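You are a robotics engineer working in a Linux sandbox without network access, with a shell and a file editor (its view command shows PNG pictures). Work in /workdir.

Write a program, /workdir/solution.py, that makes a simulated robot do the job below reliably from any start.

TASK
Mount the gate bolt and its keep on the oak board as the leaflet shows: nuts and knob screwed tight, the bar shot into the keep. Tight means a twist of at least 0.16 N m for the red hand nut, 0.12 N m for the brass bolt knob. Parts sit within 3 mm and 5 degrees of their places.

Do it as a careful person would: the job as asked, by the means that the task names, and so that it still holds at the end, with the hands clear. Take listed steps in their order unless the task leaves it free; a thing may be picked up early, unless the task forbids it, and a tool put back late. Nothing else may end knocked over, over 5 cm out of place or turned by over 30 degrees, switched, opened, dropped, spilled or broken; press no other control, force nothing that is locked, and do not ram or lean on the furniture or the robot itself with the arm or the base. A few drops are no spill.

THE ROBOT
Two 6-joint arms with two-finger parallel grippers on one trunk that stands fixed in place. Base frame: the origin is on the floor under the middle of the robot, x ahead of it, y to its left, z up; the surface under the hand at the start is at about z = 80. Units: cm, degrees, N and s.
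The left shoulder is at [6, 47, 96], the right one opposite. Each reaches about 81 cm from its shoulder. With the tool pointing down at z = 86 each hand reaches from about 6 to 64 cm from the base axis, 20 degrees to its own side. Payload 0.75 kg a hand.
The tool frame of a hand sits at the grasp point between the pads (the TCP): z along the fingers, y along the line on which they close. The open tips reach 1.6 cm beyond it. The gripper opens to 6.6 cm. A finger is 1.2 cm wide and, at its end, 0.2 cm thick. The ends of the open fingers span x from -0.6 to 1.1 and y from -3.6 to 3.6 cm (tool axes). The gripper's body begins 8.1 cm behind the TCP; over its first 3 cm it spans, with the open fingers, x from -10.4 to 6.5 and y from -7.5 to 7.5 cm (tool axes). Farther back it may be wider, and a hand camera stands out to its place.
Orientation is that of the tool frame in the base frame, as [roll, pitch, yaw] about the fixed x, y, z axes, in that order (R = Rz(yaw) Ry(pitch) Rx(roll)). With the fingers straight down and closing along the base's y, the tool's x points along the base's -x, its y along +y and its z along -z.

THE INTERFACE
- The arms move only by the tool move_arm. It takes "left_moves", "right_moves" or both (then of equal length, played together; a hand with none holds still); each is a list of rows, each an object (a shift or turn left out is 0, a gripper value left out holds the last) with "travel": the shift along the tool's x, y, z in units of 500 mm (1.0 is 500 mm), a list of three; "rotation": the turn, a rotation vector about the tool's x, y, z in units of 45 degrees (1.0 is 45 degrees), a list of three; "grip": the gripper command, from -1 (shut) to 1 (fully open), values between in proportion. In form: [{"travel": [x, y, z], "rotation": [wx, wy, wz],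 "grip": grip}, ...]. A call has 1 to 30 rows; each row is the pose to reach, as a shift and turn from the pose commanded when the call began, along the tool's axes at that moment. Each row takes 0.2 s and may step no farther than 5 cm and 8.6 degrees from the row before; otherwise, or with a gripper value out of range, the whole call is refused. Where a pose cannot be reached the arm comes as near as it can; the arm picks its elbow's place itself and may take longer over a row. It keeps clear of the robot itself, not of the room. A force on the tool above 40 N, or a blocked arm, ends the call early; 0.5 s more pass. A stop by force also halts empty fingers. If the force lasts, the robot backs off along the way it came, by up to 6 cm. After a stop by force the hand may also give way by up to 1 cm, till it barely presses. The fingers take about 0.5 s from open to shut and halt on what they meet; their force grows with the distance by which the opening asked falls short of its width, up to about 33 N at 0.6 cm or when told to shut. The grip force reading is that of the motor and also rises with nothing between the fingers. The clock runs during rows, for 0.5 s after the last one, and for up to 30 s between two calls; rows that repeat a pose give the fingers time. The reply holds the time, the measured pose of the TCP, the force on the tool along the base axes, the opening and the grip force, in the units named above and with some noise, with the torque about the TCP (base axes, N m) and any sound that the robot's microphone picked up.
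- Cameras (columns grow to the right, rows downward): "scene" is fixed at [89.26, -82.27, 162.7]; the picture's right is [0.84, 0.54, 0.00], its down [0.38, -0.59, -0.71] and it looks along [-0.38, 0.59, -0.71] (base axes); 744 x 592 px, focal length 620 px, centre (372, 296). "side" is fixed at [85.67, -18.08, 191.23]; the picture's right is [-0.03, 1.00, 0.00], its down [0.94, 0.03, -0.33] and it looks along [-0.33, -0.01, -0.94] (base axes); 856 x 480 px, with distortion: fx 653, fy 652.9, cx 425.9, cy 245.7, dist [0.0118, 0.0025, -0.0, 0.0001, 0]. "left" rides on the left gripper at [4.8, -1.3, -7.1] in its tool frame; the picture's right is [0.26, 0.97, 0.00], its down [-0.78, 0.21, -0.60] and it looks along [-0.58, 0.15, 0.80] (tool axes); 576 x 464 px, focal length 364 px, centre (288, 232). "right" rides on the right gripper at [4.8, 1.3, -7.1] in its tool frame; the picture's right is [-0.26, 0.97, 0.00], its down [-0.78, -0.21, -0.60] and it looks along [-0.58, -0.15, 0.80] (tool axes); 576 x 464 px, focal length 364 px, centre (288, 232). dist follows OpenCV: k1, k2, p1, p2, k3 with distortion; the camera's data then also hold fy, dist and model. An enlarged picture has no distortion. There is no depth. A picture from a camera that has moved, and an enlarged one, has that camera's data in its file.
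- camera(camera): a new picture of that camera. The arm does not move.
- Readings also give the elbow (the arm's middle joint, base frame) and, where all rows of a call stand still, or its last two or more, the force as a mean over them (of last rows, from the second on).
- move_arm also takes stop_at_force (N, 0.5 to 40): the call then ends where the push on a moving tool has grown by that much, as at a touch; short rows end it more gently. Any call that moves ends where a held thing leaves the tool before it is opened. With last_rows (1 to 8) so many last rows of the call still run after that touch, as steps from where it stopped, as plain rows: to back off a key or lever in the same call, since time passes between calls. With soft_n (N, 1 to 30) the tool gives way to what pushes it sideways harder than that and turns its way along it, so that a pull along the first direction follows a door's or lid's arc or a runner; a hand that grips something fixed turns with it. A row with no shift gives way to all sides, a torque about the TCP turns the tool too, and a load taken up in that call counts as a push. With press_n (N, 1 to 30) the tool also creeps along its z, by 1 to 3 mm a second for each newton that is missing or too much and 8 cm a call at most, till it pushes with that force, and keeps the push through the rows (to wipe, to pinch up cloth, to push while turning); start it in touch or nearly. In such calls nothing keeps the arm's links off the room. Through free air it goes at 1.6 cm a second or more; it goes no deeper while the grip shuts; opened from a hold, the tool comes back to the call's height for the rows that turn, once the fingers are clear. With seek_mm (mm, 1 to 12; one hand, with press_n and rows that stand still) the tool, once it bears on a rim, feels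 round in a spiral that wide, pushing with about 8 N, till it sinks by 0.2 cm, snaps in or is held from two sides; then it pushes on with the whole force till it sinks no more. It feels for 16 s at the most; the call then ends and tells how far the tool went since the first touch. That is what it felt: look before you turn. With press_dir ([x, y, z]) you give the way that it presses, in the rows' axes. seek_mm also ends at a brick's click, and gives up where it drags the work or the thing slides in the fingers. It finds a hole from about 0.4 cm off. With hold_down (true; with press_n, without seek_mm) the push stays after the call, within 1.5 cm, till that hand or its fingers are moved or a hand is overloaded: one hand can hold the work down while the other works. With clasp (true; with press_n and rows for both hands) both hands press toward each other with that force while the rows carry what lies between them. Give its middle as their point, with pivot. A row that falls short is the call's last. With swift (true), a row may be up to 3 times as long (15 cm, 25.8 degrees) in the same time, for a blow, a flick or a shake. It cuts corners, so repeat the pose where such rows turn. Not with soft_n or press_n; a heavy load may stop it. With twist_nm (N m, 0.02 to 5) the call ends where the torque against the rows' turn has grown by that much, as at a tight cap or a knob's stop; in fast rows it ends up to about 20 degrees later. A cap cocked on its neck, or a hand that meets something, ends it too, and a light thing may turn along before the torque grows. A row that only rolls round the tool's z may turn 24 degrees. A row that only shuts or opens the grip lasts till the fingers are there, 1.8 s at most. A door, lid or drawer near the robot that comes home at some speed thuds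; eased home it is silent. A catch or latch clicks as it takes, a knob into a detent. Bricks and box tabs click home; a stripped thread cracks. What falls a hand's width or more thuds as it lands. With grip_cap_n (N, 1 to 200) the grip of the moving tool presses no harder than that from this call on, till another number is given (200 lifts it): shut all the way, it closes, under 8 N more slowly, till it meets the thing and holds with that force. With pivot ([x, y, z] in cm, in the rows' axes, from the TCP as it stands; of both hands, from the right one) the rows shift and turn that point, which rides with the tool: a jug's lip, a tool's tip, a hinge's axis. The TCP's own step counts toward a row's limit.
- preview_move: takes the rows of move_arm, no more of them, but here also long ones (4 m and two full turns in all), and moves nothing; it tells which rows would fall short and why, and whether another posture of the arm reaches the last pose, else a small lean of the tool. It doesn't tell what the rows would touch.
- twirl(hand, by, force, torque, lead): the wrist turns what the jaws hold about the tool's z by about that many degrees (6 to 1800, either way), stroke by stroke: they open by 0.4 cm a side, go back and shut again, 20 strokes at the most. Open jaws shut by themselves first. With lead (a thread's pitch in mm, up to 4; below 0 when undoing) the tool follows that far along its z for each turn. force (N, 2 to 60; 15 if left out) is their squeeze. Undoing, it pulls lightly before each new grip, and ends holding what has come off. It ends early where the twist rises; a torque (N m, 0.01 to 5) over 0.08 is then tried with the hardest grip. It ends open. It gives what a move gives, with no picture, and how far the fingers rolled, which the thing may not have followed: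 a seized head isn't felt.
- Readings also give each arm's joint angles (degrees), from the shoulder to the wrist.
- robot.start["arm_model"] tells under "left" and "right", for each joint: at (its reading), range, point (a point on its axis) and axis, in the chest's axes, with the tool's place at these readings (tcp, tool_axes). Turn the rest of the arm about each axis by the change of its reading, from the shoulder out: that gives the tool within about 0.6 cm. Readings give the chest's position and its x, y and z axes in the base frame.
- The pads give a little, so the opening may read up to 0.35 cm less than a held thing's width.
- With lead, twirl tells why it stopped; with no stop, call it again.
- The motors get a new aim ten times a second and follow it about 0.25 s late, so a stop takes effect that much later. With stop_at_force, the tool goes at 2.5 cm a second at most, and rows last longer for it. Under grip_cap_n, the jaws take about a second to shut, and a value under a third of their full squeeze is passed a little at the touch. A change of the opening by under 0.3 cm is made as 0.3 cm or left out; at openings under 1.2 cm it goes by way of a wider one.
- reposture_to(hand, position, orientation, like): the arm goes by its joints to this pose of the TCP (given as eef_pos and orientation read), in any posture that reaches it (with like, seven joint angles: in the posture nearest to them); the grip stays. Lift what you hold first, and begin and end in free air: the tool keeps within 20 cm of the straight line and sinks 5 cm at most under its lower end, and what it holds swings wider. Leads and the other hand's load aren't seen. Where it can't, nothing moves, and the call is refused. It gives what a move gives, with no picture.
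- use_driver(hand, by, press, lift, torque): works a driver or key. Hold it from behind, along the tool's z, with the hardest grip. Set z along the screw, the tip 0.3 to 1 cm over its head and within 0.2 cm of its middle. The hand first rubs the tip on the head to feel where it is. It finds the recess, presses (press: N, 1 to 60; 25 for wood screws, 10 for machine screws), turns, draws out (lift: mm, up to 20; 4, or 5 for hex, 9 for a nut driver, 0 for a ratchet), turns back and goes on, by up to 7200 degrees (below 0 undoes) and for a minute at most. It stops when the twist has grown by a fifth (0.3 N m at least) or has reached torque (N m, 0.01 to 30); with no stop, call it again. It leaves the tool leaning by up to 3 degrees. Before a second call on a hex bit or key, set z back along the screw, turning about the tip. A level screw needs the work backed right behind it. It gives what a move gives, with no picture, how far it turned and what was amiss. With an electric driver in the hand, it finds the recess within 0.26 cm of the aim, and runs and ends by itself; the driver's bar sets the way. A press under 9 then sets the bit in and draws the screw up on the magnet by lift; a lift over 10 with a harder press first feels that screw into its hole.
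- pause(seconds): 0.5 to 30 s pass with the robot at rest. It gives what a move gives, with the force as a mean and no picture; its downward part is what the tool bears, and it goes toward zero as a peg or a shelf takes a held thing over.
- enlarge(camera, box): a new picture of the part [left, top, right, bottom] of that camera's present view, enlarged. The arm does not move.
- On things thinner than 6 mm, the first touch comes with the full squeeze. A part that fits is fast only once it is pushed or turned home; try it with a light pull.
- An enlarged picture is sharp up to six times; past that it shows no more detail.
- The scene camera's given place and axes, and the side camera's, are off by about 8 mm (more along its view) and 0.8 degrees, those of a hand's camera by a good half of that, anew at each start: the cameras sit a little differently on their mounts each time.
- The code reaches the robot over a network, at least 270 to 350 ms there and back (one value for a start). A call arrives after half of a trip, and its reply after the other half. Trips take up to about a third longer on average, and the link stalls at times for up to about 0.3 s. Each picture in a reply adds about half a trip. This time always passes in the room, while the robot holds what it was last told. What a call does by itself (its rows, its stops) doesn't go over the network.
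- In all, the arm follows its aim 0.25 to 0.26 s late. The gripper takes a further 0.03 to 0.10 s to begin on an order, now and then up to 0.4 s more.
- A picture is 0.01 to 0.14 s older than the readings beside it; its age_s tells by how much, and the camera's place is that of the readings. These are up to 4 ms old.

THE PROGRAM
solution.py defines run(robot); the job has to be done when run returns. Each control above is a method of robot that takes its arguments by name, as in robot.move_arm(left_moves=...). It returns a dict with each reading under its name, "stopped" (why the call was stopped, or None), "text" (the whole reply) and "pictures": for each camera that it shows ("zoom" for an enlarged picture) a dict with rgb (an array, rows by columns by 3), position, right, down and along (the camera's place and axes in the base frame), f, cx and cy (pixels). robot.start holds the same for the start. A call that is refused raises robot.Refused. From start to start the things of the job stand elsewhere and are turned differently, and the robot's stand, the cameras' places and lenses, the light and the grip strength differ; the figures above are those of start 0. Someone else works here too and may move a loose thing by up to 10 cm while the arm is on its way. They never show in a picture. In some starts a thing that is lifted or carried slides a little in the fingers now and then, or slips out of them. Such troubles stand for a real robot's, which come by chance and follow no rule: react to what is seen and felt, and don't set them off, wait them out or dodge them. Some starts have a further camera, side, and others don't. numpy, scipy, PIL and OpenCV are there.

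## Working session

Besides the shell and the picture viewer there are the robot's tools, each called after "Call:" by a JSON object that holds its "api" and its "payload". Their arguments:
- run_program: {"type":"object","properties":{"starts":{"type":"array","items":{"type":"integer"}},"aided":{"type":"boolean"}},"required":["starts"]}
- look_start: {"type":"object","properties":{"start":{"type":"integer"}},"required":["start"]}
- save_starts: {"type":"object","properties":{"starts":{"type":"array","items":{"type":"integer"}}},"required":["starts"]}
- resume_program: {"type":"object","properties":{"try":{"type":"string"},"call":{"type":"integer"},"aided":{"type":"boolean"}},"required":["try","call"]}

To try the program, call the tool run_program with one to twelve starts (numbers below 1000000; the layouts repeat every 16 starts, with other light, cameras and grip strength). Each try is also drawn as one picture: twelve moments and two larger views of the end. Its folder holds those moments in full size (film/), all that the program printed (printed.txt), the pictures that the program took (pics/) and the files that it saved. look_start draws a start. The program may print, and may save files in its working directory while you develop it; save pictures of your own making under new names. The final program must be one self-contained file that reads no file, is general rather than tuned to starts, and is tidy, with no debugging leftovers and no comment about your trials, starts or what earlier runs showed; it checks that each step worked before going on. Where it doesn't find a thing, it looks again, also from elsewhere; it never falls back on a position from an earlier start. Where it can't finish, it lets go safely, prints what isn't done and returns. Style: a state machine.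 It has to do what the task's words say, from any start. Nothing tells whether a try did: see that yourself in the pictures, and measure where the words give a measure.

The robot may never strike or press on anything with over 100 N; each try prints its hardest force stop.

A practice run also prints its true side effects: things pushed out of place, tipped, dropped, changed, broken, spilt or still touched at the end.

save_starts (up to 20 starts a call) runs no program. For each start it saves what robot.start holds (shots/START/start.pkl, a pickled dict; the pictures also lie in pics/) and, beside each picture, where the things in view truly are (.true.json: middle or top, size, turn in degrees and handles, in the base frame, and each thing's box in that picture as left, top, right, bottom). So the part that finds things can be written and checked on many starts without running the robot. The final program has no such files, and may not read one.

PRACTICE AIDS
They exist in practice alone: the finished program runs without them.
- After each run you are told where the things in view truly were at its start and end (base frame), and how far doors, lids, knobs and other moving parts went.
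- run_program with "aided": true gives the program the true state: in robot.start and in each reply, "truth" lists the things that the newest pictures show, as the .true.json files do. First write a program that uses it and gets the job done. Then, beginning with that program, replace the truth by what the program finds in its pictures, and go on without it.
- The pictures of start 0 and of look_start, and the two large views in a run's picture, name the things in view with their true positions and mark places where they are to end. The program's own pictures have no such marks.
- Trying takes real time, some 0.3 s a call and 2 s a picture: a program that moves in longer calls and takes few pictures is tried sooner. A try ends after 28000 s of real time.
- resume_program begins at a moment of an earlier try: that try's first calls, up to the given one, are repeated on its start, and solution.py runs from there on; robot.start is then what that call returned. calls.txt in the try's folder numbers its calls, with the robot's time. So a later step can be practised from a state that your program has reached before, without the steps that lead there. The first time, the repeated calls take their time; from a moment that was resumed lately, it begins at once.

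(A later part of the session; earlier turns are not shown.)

```bash
cd /workdir; cat dev/src/70_hands.py dev/src/30_arm.py
```

```text
# ---------------------------------------------------------------- handling

# Where each hand looks from: x, y to its own side, z, yaw to its own side, lean.
OUTLOOKS = [(17, 24, 112, 0, 0), (18, 4, 111, -10, 0), (31, 2, 107, -20, 0), (30, 12, 107, 55, 0), (40, 8, 105, 0, 12),
            (42, 22, 110, 0, 8), (30, 18, 111, 0, 0), (40, 35, 110, 0, 8), (26, 36, 112, 20, 0)]
CLOSE_SPANS = 0.5, 0.35, 0.25, 0.16, 0.1


class Hands:
    """Both arms at work over the bench."""

    def __init__(self, robot, bench):
        self.bench, self.arms = bench, [Arm(robot, side) for side in ("right", "left")]

    def other(self, arm):
        return self.arms[1 - self.arms.index(arm)]

    def room(self, arm, but=None, clutter=()):
        other = self.other(arm)
        held = Thing(other.held.kind, other.T @ other.held.T).boxes if other.held else []
        return Room([*self.bench.boxes(but), *held, *clutter], other.bulk(other.q, other.width))

    def travel(self, arm, T):
        """Swings the arm to a pose, rising on the way as far as it takes to clear all things."""
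        room, t = self.room(arm, clutter=self.bench.clutter()), np.linspace(0, 1, 25)[:, None]
        line = arm.q + t * (arm.joints_for(T) - arm.q)
        hump = np.sin(np.pi / 2 * np.minimum(1, 4 * np.minimum(t, 1 - t))) * [0, -1, 0, 0, 1, 0]
        P = arm.held.corners if arm.held else PAD[None]
        load = np.vstack([np.c_[P.mean(0) + k * (P - P.mean(0)), np.zeros(len(P))] for k in (1, 0.6, 0.2)])
        way = t[:, 0] * (np.linalg.norm(T[:3, 3] - arm.T[:3, 3]) + np.ptp(line[:, 5]) / 8)
        routes = []
        for rise in (0, 3, 6, 10, 15, 22):
            route = np.clip(line + rise * hump, arm.chain.low + 0.5, arm.chain.high - 0.5)
            gaps = np.array([room.gaps(np.vstack([arm.bulk(q, arm.width), placed(arm.chain.forward(q), load)])).min()
                             for q in route])
            needed = np.minimum(2.5, np.minimum(gaps[0] + 0.3 * way, gaps[-1] + 0.3 * way[::-1]) - 0.3)
            routes.append(((needed - gaps).max(), route))
            if routes[-1][0] <= 0:
                break
        path = arm.paced(min(routes, key=lambda r: r[0])[1], 2.4 if arm.held else 3.2)
        arm.follow(path + path[-1:])

    def park(self, arm):
        T = pointing_down((15, 30 * arm.sign, 113))
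        if np.linalg.norm(arm.miss(T)) > 8:
            self.travel(arm, T)

    def look_round(self, variation, calibrate=False):
        """Pictures of the whole bench from both hands; each variation looks from other places."""
        views, k = [], variation % 4
        for arm in self.arms:
            self.park(arm)
        for arm in self.arms:
            if arm.opening < arm.WIDEST:
                arm.jaws(arm.WIDEST)
            for i, (x, y, z, yaw, lean) in enumerate(OUTLOOKS[:9 if arm.sign > 0 or variation else 7]):
                y, z, yaw = y + (0, 3, 1, 5)[k], z - (0, 1, 4, 2)[k], yaw + (0, 20, -20, 40)[k]
                self.travel(arm, pose(rot(-lean * Y), (x, y * arm.sign, z)) @ pointing_down((0, 0, 0), yaw * arm.sign))
                if calibrate and i >= 2 and arm.mount is arm.given_mount:
                    measure_mount(arm)
                views.append(arm.look())
            self.park(arm)
        for view in views:
            view.arm.mask_fingers(view)
        return views, min(measure_joints(self.arms, views))

    def cover_load(self, arm, view):
        for part in arm.held.boxes if arm.held else []:
            signs = ROD_CORNERS if arm.held.kind in ROUND else BOX_CORNERS
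            view.cover(corners([part], view.T @ inv(arm.mount), signs), 0.008 * view.f)
        return view

    def vantage(self, arm, T, points, heights=(3, 5)):
        """A pose near T from which the camera sees these points past the fingers and what they hold."""
        room, lens, options = self.room(arm), arm.lens, []
        across = unit(T[:3, 1] * [1, 1, 0])
        for x, y, z in itertools.product((0, -2.5, 2.5, 5), (0, -4, 4, -7, 7), heights):
            A = shift(x * np.cross(across, -Z) + y * across + z * Z) @ T
            lens.T, lens.width = A @ arm.mount, arm.width
            arm.mask_fingers(lens)
            hidden = 1 - self.cover_load(arm, lens).shows(points).mean()
            options.append((10 * hidden + 0.3 * np.linalg.norm([x, y, z]), A))
        return cheapest([cost for cost, _ in options], lambda i: (
            options[i][0] + 0.3 * strain(arm, options[i][1], arm.width, room, 0.0), options[i][1]))[1]

    def sight_oak(self, arm, points, but=None):
        """Measures the oak board's pose, most exactly near these points on it; returns the pictures."""
        oak = self.bench.oak
        views = [self.cover_load(arm, view) for view in (arm.look(), arm.look(apply(oak.T, points), 1.5))]
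        level = pose(swing(oak.T[:3, 2], Z) @ oak.T[:3, :3], oak.T[:3, 3])
        sights, frame = [(self.bench.assembly(but), view) for view in views], shift(np.mean(points, 0))
        T, share = surest(fit(sights, oak.T, (1, 1, 0.3, 0.6, 0.6, 3), spans, level, frame)
                          for spans in (CLOSE_SPANS, (1.2, 0.8) + CLOSE_SPANS))
        if share < 0.4:
            raise Setback("the oak board is not where it was")
        oak.T = T
        return views

    def sight_marks(self, views, marks, but=None):
        """Shifts the oak board's pose until what lies close to these marks is where the pictures show it."""
        oak, sights = self.bench.oak, [(self.bench.assembly(but, marks), view) for view in views]
        T, share = fit(sights, oak.T, (0.12, 0.12, 0.01, 0.01, 0.01, 0.8), CLOSE_SPANS[1:] + (0.07,),
                       frame=shift(np.mean(marks, 0)))
        if share > 0.4:
            oak.T = T

    def sight_held(self, arm):
        """Measures how the part sits in the fingers."""
        held = arm.held
        if abs(arm.width - arm.grip.width + 0.12) > 0.33:
            raise Setback(f"the {arm.side} hand has no proper hold on the {held.kind.name}")
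        view = arm.look(apply(arm.T, held.corners))
        view.T, frame = arm.mount, inv(held.T) @ shift(PAD)
        shape = held.kind.detailed if arm.grip.use == MOUNT else held.kind.shape
        sigma = 0.4, 0.08, 0.3, 4 if arm.grip.width > 5 else 1.5, 6, 1.5

        def from_slip(x=0, z=0, tilt=0):
            return fit([(shape, view)], shift(PAD + [x, 0, z]) @ turn(tilt * Y) @ shift(-PAD) @ held.T, sigma,
                       CLOSE_SPANS, frame=frame)

        T, share = from_slip()
        if share < held.kind.sure:
            T, share = surest([(T, share)] + [from_slip(*slip) for slip in
                                              itertools.product((-0.6, 0, 0.6), (0, 0.5), (-14, 0, 14))])
        if share < 0.7 * held.kind.sure:
            raise Setback(f"the {held.kind.name} is not seen in the {arm.side} hand")
        held.T = T
        return view

    def close_in(self, arm, T, grip, force=200):
        """Brings the open fingers the last short way to the pose T and shuts them."""
        near = T @ shift(0, 0, -0.8)
        if np.linalg.norm(arm.miss(T, PAD)[:3]) > 1.2:
            arm.slide_to(near, 0.8)
            arm.settle(near, PAD, T[:3, 2], 0.08, 0.4)
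        arm.slide_to(T, 0.4, learn=False)
        if np.linalg.norm(arm.miss(T, PAD)[:3]) > 0.12:
            arm.trim(T, PAD, T[:3, 2], 0.05)
        arm.jaws(0, force)
        if abs(arm.width - grip.width + 0.12) > 0.33:
            raise Setback(f"the {arm.side} hand closed to {arm.width:.1f} cm, not on {grip.width:.1f} cm")

    def grasp(self, arm, thing, pick, view, lying):
        """Takes a part of which a first picture has been taken from behind the grip."""
        kind = thing.kind
        arm.slide_to(thing.T @ pick.T @ shift(0, 0, -2.5))
        views = [view, arm.look(thing.corners)]
        T, share = fit([(kind.shape, v) for v in views], thing.T, 0.5 * np.array(kind.sigma), CLOSE_SPANS)
        if share < 0.75 * kind.sure:
            raise Setback(f"the {kind.name} is not where it was")
        thing.T = levelled(kind, alike(kind, T, thing.T)) if lying else alike(kind, T, thing.T)
        target = thing.T @ pick.T
        self.close_in(arm, target, pick.grip)
        arm.held, arm.grip = Thing(kind, gripped(kind, inv(arm.T) @ thing.T)), pick.grip

    def let_go(self, arm, gap=1.4, back=4.0):
        arm.held = None
        arm.jaws(arm.width + gap)
        self.back_off(arm, back)

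    def back_off(self, arm, back):
        """Draws the hand back along the fingers, as far as the arm reaches."""
        for share in (1, 0.6, 0.3):
            T = arm.T @ shift(0, 0, -back * share)
            if arm.chain.solve(T, 1.0) is not None:
                return arm.slide_to(T)

    def set_down(self, arm, spot):
        """Puts the held part down loose; returns it as it then lies."""
        self.travel(arm, shift(0, 0, 3) @ spot @ inv(arm.held.T))
        self.sight_held(arm)
        thing, T = Thing(arm.held.kind, spot), spot @ inv(arm.held.T)
        arm.slide_to(shift(0, 0, 0.6) @ T)
        for depth in (0.25, 0.55):
            arm.slide_to(shift(0, 0, -depth) @ T, 0.3, learn=False)
            if arm.miss(shift(0, 0, -depth) @ T, PAD)[2] < -0.2:
                break
        thing.T = levelled(thing.kind, arm.T @ arm.held.T)
        self.bench.loose.append(thing)
        self.let_go(arm)

    def lower(self, arm, goal, entry, depth):
        """Lowers the held part over its goal till it is that deep past the entry; true if it got there.
        If it bears on the rim, it feels round in a spiral."""
        def at(height, aside=0j):
            return shift(aside.real, aside.imag, height) @ goal @ inv(arm.held.T)

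        def sunk():
            self.sight_held(arm)
            return (arm.T @ arm.held.T)[2, 3] - goal[2, 3] < entry - 0.6 * depth

        arm.slide_to(at(entry + 0.35), 0.8)
        arm.settle(at(entry + 0.27), arm.held.T[:3, 3], within=0.04, slack=0.15)
        arm.slide_to(at(entry - depth - 0.25), 0.2, learn=False)
        if sunk():
            return True
        turns = np.linspace(0, 3, 27)
        spiral = 0.28 * np.minimum(turns / 2.5, (3 - turns) / 0.5) * np.exp(2j * np.pi * turns)
        heights = entry - np.interp(turns, (0, 2.5, 3), (0.2, 0.35, depth + 0.25))
        arm.follow([arm.joints_for(at(*step)) for step in zip(heights, spiral)], False)
        if sunk():
            return True
        arm.slide_to(at(entry + 1.0), 0.5)
        return False

    def wind(self, arm, T, degrees, press):
        """Turns a gripped part, now at T, clockwise by that much; true if it met its seat on the way."""
        G, angles = inv(T) @ arm.T, np.linspace(2, degrees, int(degrees / 8) + 2)
        for leg in np.array_split(angles, len(angles) // 31 + 1):
            path = [arm.joints_for(T @ shift(0, 0, -press - PITCH * a / 360) @ turn(-a * Z) @ G) for a in leg]
            if arm.follow(path, False, twist_nm=0.07) or arm.twist > 0.13:
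                return True
        return False


# ---------------------------------------------------------------- the arms

class Setback(Exception):
    """A step did not go as planned."""


class Chain:
    """An arm's six turning joints, from the robot's own description of them."""

    def __init__(self, start, side):
        model = start["arm_model"][side]
        chest = pose(squared_up(start["chest axes"]), start["chest position"])
        self.used = [i for i, (low, high) in enumerate(model["range"]) if high > low]
        self.low, self.high = np.array(model["range"])[self.used].T
        self.at = np.array(model["at"])[self.used]
        self.points = apply(chest, np.array(model["point"])[self.used])
        self.axes = unit(np.array(model["axis"])[self.used] @ chest[:3, :3].T)
        self.tool = chest @ pose(squared_up(model["tool_axes"]), model["tcp"])
        straight_wrist = np.r_[self.at[:3], 0, 0, 0]
        self.tool, self.axes, self.points = self.links(straight_wrist)
        self.at, self.shoulder = straight_wrist, self.points[1]
        self.wrist = apply(inv(self.tool), self.points[4])
        self.length = np.linalg.norm(np.diff(self.points[[1, 2, 4]], axis=0), axis=1).sum()

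    def links(self, q):
        """The tool's pose, the joints' axes and a point on each."""
        R, p, axes, points = np.eye(3), np.zeros(3), [], []
        for axis, point, change in zip(self.axes, self.points, q - self.at):
            axes.append(R @ axis)
            points.append(R @ point + p)
            step = rot(axis * change)
            R, p = R @ step, p + R @ (point - step @ point)
        return pose(R, p) @ self.tool, np.array(axes), np.array(points)

    def forward(self, q):
        return self.links(q)[0]

    def slopes(self, q):
        T, axes, points = self.links(q)
        return np.vstack([np.radians(np.cross(axes, T[:3, 3] - points)).T, axes.T])

    def polished(self, T, q):
        for _ in range(3):
            J = self.slopes(q)
            q = q + np.linalg.solve(J.T @ J + 1e-6 * np.eye(6), J.T @ difference(T, self.forward(q)))
        return q

    def solve(self, T, margin=4.0):
        """The joint angles for the pose T, elbow up and that far within their ranges, or None."""
        shoulder, elbow, wrist = self.points[[1, 2, 4]]
        upper, fore = elbow - shoulder, wrist - elbow
        goal = apply(T, self.wrist) - shoulder
        a, b = np.linalg.norm(upper), np.linalg.norm(fore)
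        cosine = (goal @ goal - a * a - b * b) / (2 * a * b)
        if abs(cosine) >= 1:
            return None
        base = angle_about(self.axes[0], upper + fore, goal)
        bend = np.degrees(np.arccos(cosine)) - angle(upper, fore)
        R0, R2 = rot(self.axes[0] * base), rot(self.axes[2] * bend)
        lift = angle_about(self.axes[1], upper + R2 @ fore, R0.T @ goal)
        B = np.stack([self.axes[3], self.axes[4], np.cross(self.axes[3], self.axes[4])], 1)
        W = B.T @ (R0 @ rot(self.axes[1] * lift) @ R2).T @ T[:3, :3] @ self.tool[:3, :3].T @ B
        hand = np.arctan2([W[1, 0], np.hypot(W[1, 0], W[2, 0]), W[0, 1]], [-W[2, 0], W[0, 0], W[0, 2]])
        q = self.at + np.r_[base, lift, bend, np.degrees(hand)]
        inside = (q > self.low + margin).all() and (q < self.high - margin).all()
        return q if inside and q[4] > 2.5 * margin and q[2] > 2.5 * margin else None


class Arm:
    """One arm, steered by its joints. Poses are true ones, as far as the calibration knows them."""

    FRICTION = np.array([0.12, 0.8, 0.28, 0.1, 0.1, 0.1])  # degrees by which each joint trails its aim
    GIVE = np.array([0, 0.17, 0.2, 0.5, 0.35, 0])  # degrees by which it gives, for a load of 1 N at 57 cm
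    LEARNING = np.array([0.7, 0.5, 0.25, 0.25, 0.15, 0.4])
    WIDEST = 6.6

    def __init__(self, robot, side):
        self.robot, self.side, self.sign = robot, side, 1 if side == "left" else -1
        self.chain = Chain(robot.start, side)
        self.offsets, self.heading, self.sag = np.zeros((3, 6))
        self.take(robot.start)
        self.aim, self.opening = self.read.copy(), self.WIDEST
        self.held = self.grip = None  # a Thing with its pose in the tool's frame, and the Grip on it
        self.lens = View(robot.start["pictures"][side])
        self.mount = self.given_mount = inv(self.T) @ self.lens.given

    @property
    def q(self):
        return self.read + self.offsets

    @property
    def T(self):
        return self.chain.forward(self.q)

    def take(self, reply):
        R = Rotation.from_euler("xyz", reply[f"{self.side}_orientation"], degrees=True).as_matrix()
        rough = np.array(reply[f"{self.side}_joint angles"])[self.chain.used]
        self.read = self.chain.polished(pose(R, reply[f"{self.side}_eef_pos"]), rough)
        self.width, self.reply = reply[f"{self.side}_grip_width"], reply
        return reply

    def play(self, rows, **options):
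        """One call of rows (shift, turn); true if a torque that was asked for ended it."""
        moves = [dict(travel=list(p / 50), rotation=list(w / 45), grip=self.opening / 3.3 - 1) for p, w in rows]
        try:
            stopped = self.take(self.robot.move_arm(**{f"{self.side}_moves": moves}, **options))["stopped"]
        except self.robot.Refused as refusal:
            raise Setback(f"a move of the {self.side} arm was refused: {refusal}")
        if stopped:
            self.aim, self.heading = self.read.copy(), np.zeros(6)
            if "torque" not in stopped or "twist_nm" not in options:
                raise Setback(f"the {self.side} arm {stopped}")
        return bool(stopped)

    def send(self, aims, **options):
        while len(aims):
            start, rows, w = inv(self.chain.forward(self.aim)), [], np.zeros(3)
            for aim in aims[:30]:
                D = start @ self.chain.forward(aim)
                short = rotvec(D[:3, :3])
                w = min(short, short - 360 * unit(short), key=lambda v: np.linalg.norm(v - w))
                rows.append((D[:3, 3], w))
            if self.play(rows, **options):
                return True
            self.aim, aims = aims[len(rows) - 1], aims[len(rows):]
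        return False

    def follow(self, path, learn=True, **options):
        """Takes the joints along a path, each aimed ahead by what its friction and its load hold it back.
        Where the hand is to touch nothing, what it then misses is learnt as sag."""
        last, lead, aims = self.q, self.aim - self.read, []
        moved = np.zeros(6, bool)
        load = self.held.kind.weight * self.chain.slopes(path[-1])[2] * self.GIVE if self.held else 0
        for i, q in enumerate(path):
            moving = np.abs(q - last) > 0.02
            self.heading, last = np.where(moving, np.sign(q - last), self.heading), np.where(moving, q, last)
            moved |= moving
            gain = 0.65 if i < len(path) - 1 else 1.0
            lead = lead + gain * moved * (self.heading * self.FRICTION + self.sag + load - lead)
            aims.append(last - self.offsets + lead)
        stopped = self.send(aims, **options)
        if learn and not stopped:
            self.sag = self.sag + self.LEARNING * np.clip(path[-1] - self.q, -0.8, 0.8) * moved
        return stopped

    def roll(self, degrees, rests=1):
        """Turns the last joint alone, after the jaws have reached their opening."""
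        turns = np.r_[np.linspace(0, degrees, int(abs(degrees) / 22) + 2), [degrees] * rests]
        self.play([(np.zeros(3), w * Z) for w in turns])
        self.aim[5] += degrees
        self.heading[5] = np.sign(degrees)

    def joints_for(self, T):
        q = self.chain.solve(T, 0.5)
        if q is None:
            raise Setback(f"the {self.side} arm cannot reach that far")
        return self.chain.polished(T, q)

    def paced(self, route, speed):
        """Rows along a finely sampled route of joint angles, easing in and out; speed is in cm a row."""
        poses = [self.chain.forward(q) for q in route]
        steps = np.array([difference(b, a) for a, b in zip(poses, poses[1:])])
        effort = np.maximum(np.linalg.norm(steps[:, :3], axis=1) / speed,
                            np.linalg.norm(steps[:, 3:], axis=1) / min(6.5, 4 * speed))
        way = np.r_[0, np.cumsum(effort + 1e-6)]
        count = int(np.ceil(way[-1])) + 2
        pace = np.minimum(1, np.minimum(np.arange(1, count + 1) / 2, np.arange(count, 0, -1) / 2.5))
        marks = np.cumsum(pace) / pace.sum() * way[-1]
        return list(np.stack([np.interp(marks, way, joint) for joint in np.transpose(route)], 1))

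    def slide_to(self, T, speed=1.5, learn=True):
        """Moves the tool along a straight line."""
        start = self.T
        path = self.paced([self.q] + [self.joints_for(between(start, T, t / 8)) for t in range(1, 9)], speed)
        self.follow(path + path[-1:], learn)

    def miss(self, T, point=(0, 0, 0)):
        """How far a point of the tool, and the tool's turn, are from what the pose T asks."""
        return difference(T @ shift(point), self.T @ shift(point))

    def trim(self, T, point=(0, 0, 0), free=Z, slack=0.25):
        """A small step towards T. The point is held to its place across the direction free; the wrist,
        which has the least friction, does what is too fine for the large joints."""
        J = self.chain.slopes(self.q)
        J[:3] += np.radians(np.cross(J[3:].T, self.T[:3, :3] @ point)).T
        W = np.zeros((6, 6))
        W[:3, :3] = (np.eye(3) - np.outer(free, free)) / 0.02 + np.outer(free, free) / slack
        W[3:, 3:] = np.diag([1 / 0.7, 1 / 0.7, 1 / 0.25])
        effort = np.diag(np.array([0.2, 0.3, 0.3, 0.5, 0.5, 1.0]) ** -2)
        wanted, use = W @ self.miss(T, point), np.ones(6, bool)
        for _ in range(2):
            A = W @ J * use
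            step = np.linalg.solve(A.T @ A + effort, A.T @ wanted)
            use &= (np.abs(step) > [0.1, 0.25, 0.2, 0.04, 0.04, 0.08]) | (step * self.heading > 0.02)
        self.follow([self.q + step * t for t in (0.5, 0.85, 1, 1)])

    def settle(self, T, point=(0, 0, 0), free=Z, within=0.05, slack=0.25):
        """Trims until the point is that near its place; returns what is left."""
        for attempt in range(5):
            miss = self.miss(T, point)
            along = miss[:3] @ free
            across = np.linalg.norm(miss[:3] - along * free)
            if attempt == 4 or across < within + 0.012 * attempt and abs(along) < slack and np.abs(miss[3:]).max() < 1.2:
                return across
            self.trim(T, point, free, slack)

    def jaws(self, opening, force=200):
        self.opening = float(np.clip(opening, 0, self.WIDEST))
        self.play([(np.zeros(3), np.zeros(3))], grip_cap_n=force)

    @property
    def twist(self):
        """The torque with which the hand turns what it holds about the fingers' axis."""
        return -self.T[:3, 2] @ self.reply[f"{self.side}_moment"]

    def look(self, points=None, margin=0.6):
        """A picture from the hand's camera, enlarged round the given points if there are any."""
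        if points is None:
            picture = self.robot.camera(camera=self.side)["pictures"][self.side]
        else:
            lens = self.lens
            lens.T = self.T @ self.mount
            uv = np.clip(lens.project(points), 0, lens.size)
            pad = margin * lens.f / max(np.median(lens.depth(points)), 3.0)
            half = lens.size / 2 * np.clip(((np.ptp(uv, axis=0) + 2 * pad) / lens.size).max(), 0.2, 1.0)
            middle = np.clip((uv.min(0) + uv.max(0)) / 2, half, lens.size - half)
            box = [int(round(v)) for v in np.r_[middle - half, middle + half]]
            picture = self.robot.enlarge(camera=self.side, box=box)["pictures"]["zoom"]
        view = View(picture)
        self.read = self.chain.polished(view.given @ inv(self.given_mount), self.read)
        view.T, view.arm, view.read, view.width = self.T @ self.mount, self, self.read, self.width
        self.mask_fingers(view)
        return view

    def bulk(self, q, opening):
        """The hand and the forearm at these joint angles, as balls."""
        T, _, joints = self.chain.links(q)
        forearm = [[*(joints[4] + t * (joints[2] - joints[4])), 4] for t in (0, 0.25, 0.5, 0.75)]
        return np.vstack([placed(T, hand_balls(round(opening, 1), self.sign)), forearm])

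    def mask_fingers(self, view):
        T = view.T @ inv(self.mount)
        view.covered[:] = False
        for side in (-1, 1):
            tip, knuckle, root = (finger_corners(side, view.width, length) for length in (0, 4.0, 7.5))
            view.cover(apply(T, np.vstack([tip, knuckle, root])), 0.006 * view.f)
            view.cover(apply(T, np.vstack([knuckle, root, knuckle + [0, 5 * side, 0], root + [0, 3 * side, 0]])))
```

```bash
cd /workdir; cat dev/src/60_plan.py
```

```text
# ---------------------------------------------------------------- grips, and the leaflet's steps

MOUNT, GIVE, CARRY = "mount", "give", "carry"


@dataclass(eq=False)
class Grip:
    T: np.ndarray  # the tool's pose in the part's frame
    width: float
    opening: float
    use: str  # to mount the part, to give it to the other hand, or only to carry it elsewhere
    cost: float


def grips(use, tips, approach, closing, width, opening, cost=0.0, leans=(0, 10, 20, 28, 36), slant=0):
    """Grips with the fingertips at a point, leaning either way about the line on which they close.
    With a slant they meet the part's faces askew, and tip it as they shut."""
    R = np.stack([np.cross(closing, approach), closing, approach], 1)
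    return [Grip(pose(R, tips) @ shift(0, 0, -0.3 * np.sin(np.radians(abs(lean))) - width * abs(slant) / 120)
                 @ turn(askew * X) @ turn(lean * Y) @ shift(-PAD), width, opening, use, cost + (lean / 20) ** 2)
            for lean in sorted({sign * lean for lean in leans for sign in (-1, 1)}) for askew in {-slant, slant}]


GRIPS = {
    PLATE: grips(MOUNT, (-4.7, 0, 0.6), -Z, Y, 1.94, 3.6, 0.3) + grips(MOUNT, (0, 0, -0.1), -Z, Y, 5.8, 6.6, 1.2, (0, 10, 20))
    + [grip for x in (-4.7, 4.7) for use, slant in ((GIVE, 0), (CARRY, 12))
       for grip in grips(use, (x, 0, 0.6), -Z, Y, 1.94, 3.8, 0.4 + slant / 6, slant=slant)],
    KEEP: grips(MOUNT, (0, 0, 1.1), -Z, Y, 1.94, 3.8) + grips(CARRY, (0, 0, 0.8), -Z, Y, 1.94, 3.8, 1.5, slant=12)
    + grips(CARRY, (0, 0, -0.05), -Z, X, 3.0, 4.6, 2.0),
    NUT: grips(MOUNT, (0, 0, 2.1), -Z, Y, 2.38, 4.0, leans=(0,))
    + grips(CARRY, (0, 0, 1.9), -Z, Y, 2.38, 4.0, 0.3, leans=(10, 20, 28, 36))
    + grips(GIVE, (0.4, 0, 0.7), X, Y, 1.3, 3.0) + grips(GIVE, (0, 0, 1.0), Z, Y, 1.3, 3.0),
    KNOB: grips(MOUNT, (0, 0, 3.45), -Z, Y, 2.5, 4.1, leans=(0,)) + grips(GIVE, (0.4, 0, 1.7), X, Y, 1.1, 3.0),
    BAR: grips(MOUNT, (-1.2, 0, -0.3), -Z, Y, 1.3, 3.2)
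    + [grip for x in (-2.2, 2.2) for approach, closing in ((Y, Z), (-Y, Z), (Z, Y))
       for grip in grips(GIVE, x * X + 0.35 * approach, approach, closing, 1.3, 3.2, leans=(0, 14, 28))]
    + [grip for x in (-4, 0, 4) for approach, closing in ((Y, Z), (-Y, Z), (Z, Y), (-Z, Y))
       for grip in grips(CARRY, x * X + 0.35 * approach, approach, closing, 1.3, 3.4, 2 + abs(x) / 2, (0, 20, 34), 12)],
}
BAR_ENDS = grips(CARRY, (-7.6, 0, -0.25), -Z, Y, 1.3, 3.2, leans=(0, 10, 20, 28))
BAR_NUDGES = grips(CARRY, (-9.7, 0, -0.3), -Z, Y, 0.0, 0.0, leans=(0, 10, 20, 28))
ROUND = NUT, KNOB


def spins(kind):
    """The turns that leave a part looking the same."""
    return [turn(a * Z) for a in range(0, 360, 20)] if kind in ROUND else ABOUT


def levelled(kind, T):
    """A round part's pose, put quite upright if it nearly is, or else with its y level."""
    axis = T[:3, 2]
    if kind not in ROUND:
        return T
    if abs(axis[2]) > 0.97:
        about = shift(0, 0, 2.3)
        return pose(swing(axis, Z * np.sign(axis[2])) @ T[:3, :3], apply(T, about[:3, 3])) @ inv(about)
    y = unit(np.cross(Z, axis))
    T = pose(np.stack([np.cross(y, axis), y, axis], 1), T[:3, 3])
    return shift(0, 0, max(0.0, TABLE - 0.3 - corners(kind.boxes, T)[:, 2].min())) @ T


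def alike(kind, T, known):
    """Of the poses in which a part looks as it does at T, the one nearest to a known pose."""
    if kind in ROUND:
        return pose(swing(known[:3, 2], T[:3, 2]) @ known[:3, :3], T[:3, 3])
    return max((T @ spin for spin in ABOUT), key=lambda A: A[:3, 0] @ known[:3, 0])


def gripped(kind, T):
    """A part's pose in the tool's frame once the fingers have squared and centred it."""
    if kind in ROUND:
        R = swing(T[:3, 2], unit(T[:3, 2] * [1, 0, 1]))
    else:
        axis = max(T[:3, :3].T, key=lambda a: abs(a[1]))
        R = swing(axis, Y * np.sign(axis[1]))
    T = shift(PAD) @ pose(R) @ shift(-PAD) @ T
    return shift(0, -T[1, 3], 0) @ T


@dataclass(eq=False)
class Step:
    name: str
    kind: Kind
    place: np.ndarray  # on the oak board
    entry: float = 0.0  # how high over its place the part first meets the studs, or the hole
    thread: float = 0.0  # how much of that is screwed
    torque: float = 0.0

    @property
    def way(self):
        """The poses on the oak board through which the hand takes the part without letting go."""
        if self.kind is BAR:
            return [shift(x, 0, BAR_Z) for x in (BAR_START, BAR_BALANCED)]
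        return [self.place @ shift(0, 0, self.thread)]


BAR_X, BAR_Z, BAR_START, BAR_BALANCED, REAR_GUIDE, PITCH = -0.15, 0.95, -17.4, -9.6, PLATE_X - 6, 0.1
STEPS = [Step("bolt plate", PLATE, shift(PLATE_X, 0, 0), STUD_TOP), Step("keep", KEEP, shift(KEEP_X, 0, 0), STUD_TOP),
         *(Step(f"nut {i + 1}", NUT, shift(*xy, SHEET), 1.0, 0.7, 0.28) for i, xy in enumerate(STUDS)),
         Step("bar", BAR, shift(BAR_X, 0, BAR_Z)), Step("knob", KNOB, shift(BAR_X, 0, BAR_Z - 0.05), 0.7, 0.4, 0.22)]


# ---------------------------------------------------------------- planning

HOVER = 6.0
FINE = tuple(np.r_[0:3:0.2, 3:6:0.6])


class Room:
    """The table, boxes on it and, as balls, the other arm."""

    def __init__(self, boxes, balls=None):
        boxes = [box((-200, -200, 0), (200, 200, TABLE)), *boxes]
        self.inverse = np.array([inv(middle)[:3] for middle, _ in boxes])
        self.half, self.balls = np.array([half for _, half in boxes]), balls

    def gaps(self, balls):
        d = np.abs(self.inverse @ np.c_[balls[:, :3], np.ones(len(balls))].T) - self.half[..., None]
        d = np.linalg.norm(np.maximum(d, 0), axis=1) + np.minimum(d.max(1), 0)
        gaps = d.min(0) - balls[:, 3]
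        return gaps if self.balls is None else np.minimum(gaps, apart(balls, self.balls))


def leeway(gaps, balls, T):
    """The least share of the gap that a hand at T should keep; the fingertips may all but touch."""
    back = (apply(T, PAD) - balls[:, :3]) @ T[:3, 2]
    slack = np.maximum(0.5 - 0.2 * back, 0)
    return ((gaps + slack) / (np.clip(0.2 + 0.16 * back, 0.2, 2.5) + slack)).min()


def crowding(share):
    return 12 * max(0.0, 1 - share) ** 2 if share > 0.1 else np.inf


def stretch(arm, T):
    """What it costs in reach to have the tool at a pose, or at each of many."""
    wrist = T[..., :3, :3] @ arm.chain.wrist + T[..., :3, 3]
    spare = arm.chain.length - np.linalg.norm(wrist - arm.chain.shoulder, axis=-1)
    return np.where(spare > 0.7, (np.maximum(8 - spare, 0) / 3) ** 2, np.inf)


def strain(arm, T, opening, room, back=HOVER):
    """What it costs to work with the tool at a pose, coming from behind it and going off upwards."""
    cost = stretch(arm, T)
    joints = [arm.chain.solve(A, margin) if np.isfinite(cost) else None
              for A, margin in ((T, 7), (T @ shift(0, 0, -back), 3), (shift(0, 0, back / 2) @ T, 3))]
    if any(q is None for q in joints) or np.ptp(joints, axis=0).max() > 45:
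        return np.inf
    balls = [arm.bulk(q, opening) for q in joints[:2]]
    share = min(leeway(room.gaps(b), b, T) for b in balls)
    return cost + crowding(share) + (joints[0][5] / 170) ** 4 + 3 * (1 - ramp(joints[0][4], 20, 45))


def cheapest(bounds, exact, limit=150):
    """The least of exact(i), a cost with what goes with it; bounds[i] is known not to exceed that cost."""
    best = np.inf, None
    for i in np.argsort(bounds)[:limit]:
        if bounds[i] >= best[0] - 0.05:
            break
        best = min(best, exact(i), key=lambda found: found[0])
    return best


def from_over(T):
    """Whether a tool pose suits a thing that lies on the table."""
    return T[2, 2] < -0.7 and abs(T[2, 1]) < 0.36


@dataclass(eq=False)
class Pick:
    arm: Arm
    thing: Thing
    spin: np.ndarray
    grip: Grip
    cost: float = 0.0
    spot: np.ndarray = None  # where the part is to be set down again, if it can't go on in this grip

    @property
    def T(self):
        return self.spin @ self.grip.T


class Planner:
    """Chooses how the part for one step gets into a hand that can mount it."""

    RELAY, HANDOVER = 4.0, 8.0

    def __init__(self, bench, arms, step):
        self.bench, self.arms, self.step, self.kind = bench, arms, step, step.kind
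        self.room = Room(bench.boxes(step.name))
        self.onward = functools.cache(self.onward)

    def mounting(self, arm, G, opening):
        """The cost of mounting a part that is held with the tool at G in its frame, and the part's spin."""
        costs = [np.mean([strain(arm, self.bench.oak.T @ T @ spin @ G, opening, self.room, 4.0) for T in self.step.way])
                 for spin in spins(self.kind)[:1 if self.kind is BAR else None]]
        lean = angle(G[:3, 2], -Z) / (20 if self.kind is BAR else 13)
        return 1.5 * min(costs) + lean ** 2, spins(self.kind)[np.argmin(costs)]

    def farthest(self, arm, G, opening, x):
        """How far on the oak board a hand at G in the bar's frame can take the bar's middle from x."""
        for x in np.arange(x, BAR_X + 0.2, 0.1):
            T = self.bench.oak.T @ shift(x + 0.1, 0, BAR_Z) @ G
            q, balls = arm.chain.solve(T), placed(T, hand_balls(opening, arm.sign, FINE))
            if q is None or self.room.gaps(balls[balls[:, 2] > T[2, 3] - 0.8]).min() < 0.2:
                break
        return min(x, BAR_X)

    def pushing(self, options, x):
        """The best of these grips, and the arm for it, to move the bar on from x."""
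        def cost(arm, grip):
            end = self.farthest(arm, grip.T, grip.width, x)
            way = [self.bench.oak.T @ shift(at, 0, BAR_Z) @ grip.T for at in (x, max(x, end - 0.6))]
            useless = np.inf if end < min(x + 1, BAR_X) else 0
            return useless + grip.cost + BAR_X - end + sum(strain(arm, T, grip.opening, self.room, 4.0) for T in way)

        picks = [Pick(arm, None, np.eye(4), grip, cost(arm, grip)) for arm in self.arms for grip in options]
        return min((pick for pick in picks if np.isfinite(pick.cost)), key=lambda pick: pick.cost, default=None)

    def arc(self, arm, grip):
        """The longest run of spins, in degrees from first to last, through which a hand can screw the part."""
        found = []
        for spin in range(0, 360, 5):
            T = self.bench.oak.T @ self.step.place @ turn(spin * Z) @ grip.T
            q, clear = arm.chain.solve(T, 7), False
            if q is not None:
                balls = arm.bulk(q, grip.opening)
                clear = leeway(self.room.gaps(balls), balls, T) > 0.35
                found.append((q[5], spin, clear))
        runs = [list(run) for clear, run in itertools.groupby(sorted(found), lambda f: f[2]) if clear]
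        run = max(runs, key=len, default=[(0, 0)])
        return run[0][1], run[0][1] - 5 * (len(run) - 1)

    def meeting(self, giver, G, opening):
        """The cost of handing a part over, with the part's pose for that and the taker's spin and grip."""
        taker, = (arm for arm in self.arms if arm is not giver)
        giving, takes = placed(G, hand_balls(opening, giver.sign, FINE)), []
        for spin, grip in itertools.product(spins(self.kind), GRIPS[self.kind]):
            if grip.use == MOUNT:
                balls = placed(spin @ grip.T, hand_balls(grip.opening, taker.sign, FINE))
                cost = crowding(leeway(apart(balls, giving) - 0.5, balls, spin @ grip.T))
                if np.isfinite(cost):
                    takes.append(Pick(taker, None, spin, grip, cost + grip.cost + self.onward(taker, grip)))
        if not takes:
            return np.inf, None
        x = max(self.bench.front + 8, 34)
        hands = np.array([shift(x, y, TABLE + 11) @ turn(bearing * Z) @ turn(-giver.sign * lean * X)
                          @ pointing_down((0, 0, 0), roll) for y in (-4, 4) for bearing in (-25, 0, 25)
                          for lean in (25, 35, 45, 55, 65, 75) for roll in range(0, 360, 15)])
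        parts = hands @ inv(G)
        taking = parts[:, None] @ np.array([take.T for take in takes])
        extra = 3 * (1 + hands[:, None, 2, 2]) ** 2 + 3 * (1 + taking[..., 2, 2]) ** 2 + [t.cost for t in takes]

        def exact(index):
            i, j = np.unravel_index(index, extra.shape)
            cost = strain(giver, hands[i], opening, self.room)
            cost += strain(taker, taking[i, j], takes[j].grip.opening, self.room) if np.isfinite(cost) else 0
            return cost + extra[i, j], (parts[i], takes[j])

        return cheapest((extra + stretch(giver, hands)[:, None] + stretch(taker, taking)).ravel(), exact)

    def onward(self, arm, grip):
        """The cost of all that follows once that arm has the part in that grip."""
        if grip.use == MOUNT:
            return self.mounting(arm, grip.T, grip.opening)[0]
        return self.HANDOVER + self.meeting(arm, grip.T, grip.opening)[0] if grip.use == GIVE else np.inf

    def picks(self, thing):
        """All ways of taking a part as it lies, wherever that may be."""
        lying = self.kind in ROUND and abs(thing.T[2, 2]) < 0.97
        turns = [(turn(a * Z), abs(a) / 10) for a in (0, -18, 18)] if lying else [(T, 0) for T in spins(self.kind)]
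        return [Pick(arm, thing, spin, grip, grip.cost + cost) for spin, cost in turns for grip in GRIPS[self.kind]
                if from_over(thing.T @ spin @ grip.T) for arm in self.arms]

    def best_of(self, picks, T, room):
        """The cheapest of these picks on a part at the pose T."""
        def exact(i):
            return picks[i].cost + strain(picks[i].arm, T @ picks[i].T, picks[i].grip.opening, room), picks[i]

        return cheapest([pick.cost + stretch(pick.arm, T @ pick.T) for pick in picks], exact, 40)

    def spots(self, thing):
        """Poses in which a part can be set down much as it lies, each with a cost for uneven ground."""
        T, bench = thing.T, self.bench
        up = max((sign * axis for axis in T[:3, :3].T for sign in (-1, 1)), key=lambda axis: axis[2])
        R = T[:3, :3] if self.kind in ROUND else swing(up, Z) @ T[:3, :3]
        P = corners(self.kind.boxes, pose(R))
        rest = pose(R, -np.r_[(P.min(0) + P.max(0))[:2] / 2, P[:, 2].min()])
        ground, poses, costs = bench.ground(thing), [], []
        for yaw in range(0, 360, 20):
            outline = footprint(self.kind.boxes, turn(yaw * Z) @ rest, 2) > 0.1
            wider = cv2.dilate(outline.astype("u1"), np.ones((3, 3)))
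            high, low = cv2.dilate(ground, wider), cv2.erode(ground, wider)
            if self.kind in (PLATE, BAR):
                xy = (np.indices(outline.shape).T - len(outline) // 2) @ (rot(yaw * Z) @ R)[:2, :2]
                quarters = [outline & (a * xy[..., 0] > 1.5) & (b * xy[..., 1] > (1.5 if self.kind is PLATE else -9))
                            for a in (-1, 1) for b in (-1, 1)]
                low = np.min([cv2.dilate(ground, quarter.astype("u1")) for quarter in quarters], 0)
            free = (high < 4) & (high - low < (1.0 if self.kind in (PLATE, BAR) else 0.1))
            free[1::2] = free[:, 1::2] = False
            places = np.tile(turn(yaw * Z) @ rest, (free.sum(), 1, 1))
            places[:, :3, 3] += bench.grid[free] + high[free, None] * Z
            poses.append(places)
            costs.append(4 * (high - low)[free] + 2 * ramp(bench.front - bench.grid[free, 0], -10, -3))
        return np.concatenate(poses), np.concatenate(costs), Thing(self.kind, rest)

    def relay(self, thing, firsts, room, onward=True):
        """The cheapest of these picks together with a spot for the part, from which it can go on if that is asked."""
        poses, costs, resting = self.spots(thing)
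        costs = costs + 0.02 * np.linalg.norm(poses[:, :3, 3] - thing.T[:3, 3], axis=1)
        legs = [firsts, self.with_onward(self.picks(resting))] if onward else [firsts]
        bounds = costs + sum(np.min([p.cost + stretch(p.arm, poses @ p.T) for p in picks] or np.inf, 0)
                             for picks in legs)

        def exact(i):
            found = [self.best_of(picks, poses[i], room) for picks in legs]
            return costs[i] + sum(cost for cost, _ in found), found[0][1] and replace(found[0][1], spot=poses[i])

        return cheapest(bounds, exact)

    def with_onward(self, picks):
        picks = [replace(pick, cost=pick.cost + self.onward(pick.arm, pick.grip)) for pick in picks]
        return [pick for pick in picks if np.isfinite(pick.cost)]

    def fetch(self, things):
        """The best pick among these parts, or None."""
        best, options = (np.inf, None), []
        for thing in things:
            room = Room(self.bench.boxes(thing))
            picks = [replace(p, cost=p.cost + strain(p.arm, thing.T @ p.T, p.grip.opening, room))
                     for p in self.picks(thing)]
            picks = sorted((pick for pick in picks if np.isfinite(pick.cost)), key=lambda pick: pick.cost)
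            best = min([best] + [(pick.cost, pick) for pick in self.with_onward(picks)], key=lambda f: f[0])
            options += [(thing, picks[:30], room)] if picks else []
        for thing, picks, room in options:
            if picks[0].cost + self.RELAY < best[0]:
                cost, pick = self.relay(thing, picks, room)
                best = min(best, (cost + self.RELAY, pick), key=lambda f: f[0])
        return best[1] and replace(best[1], cost=best[0])
```

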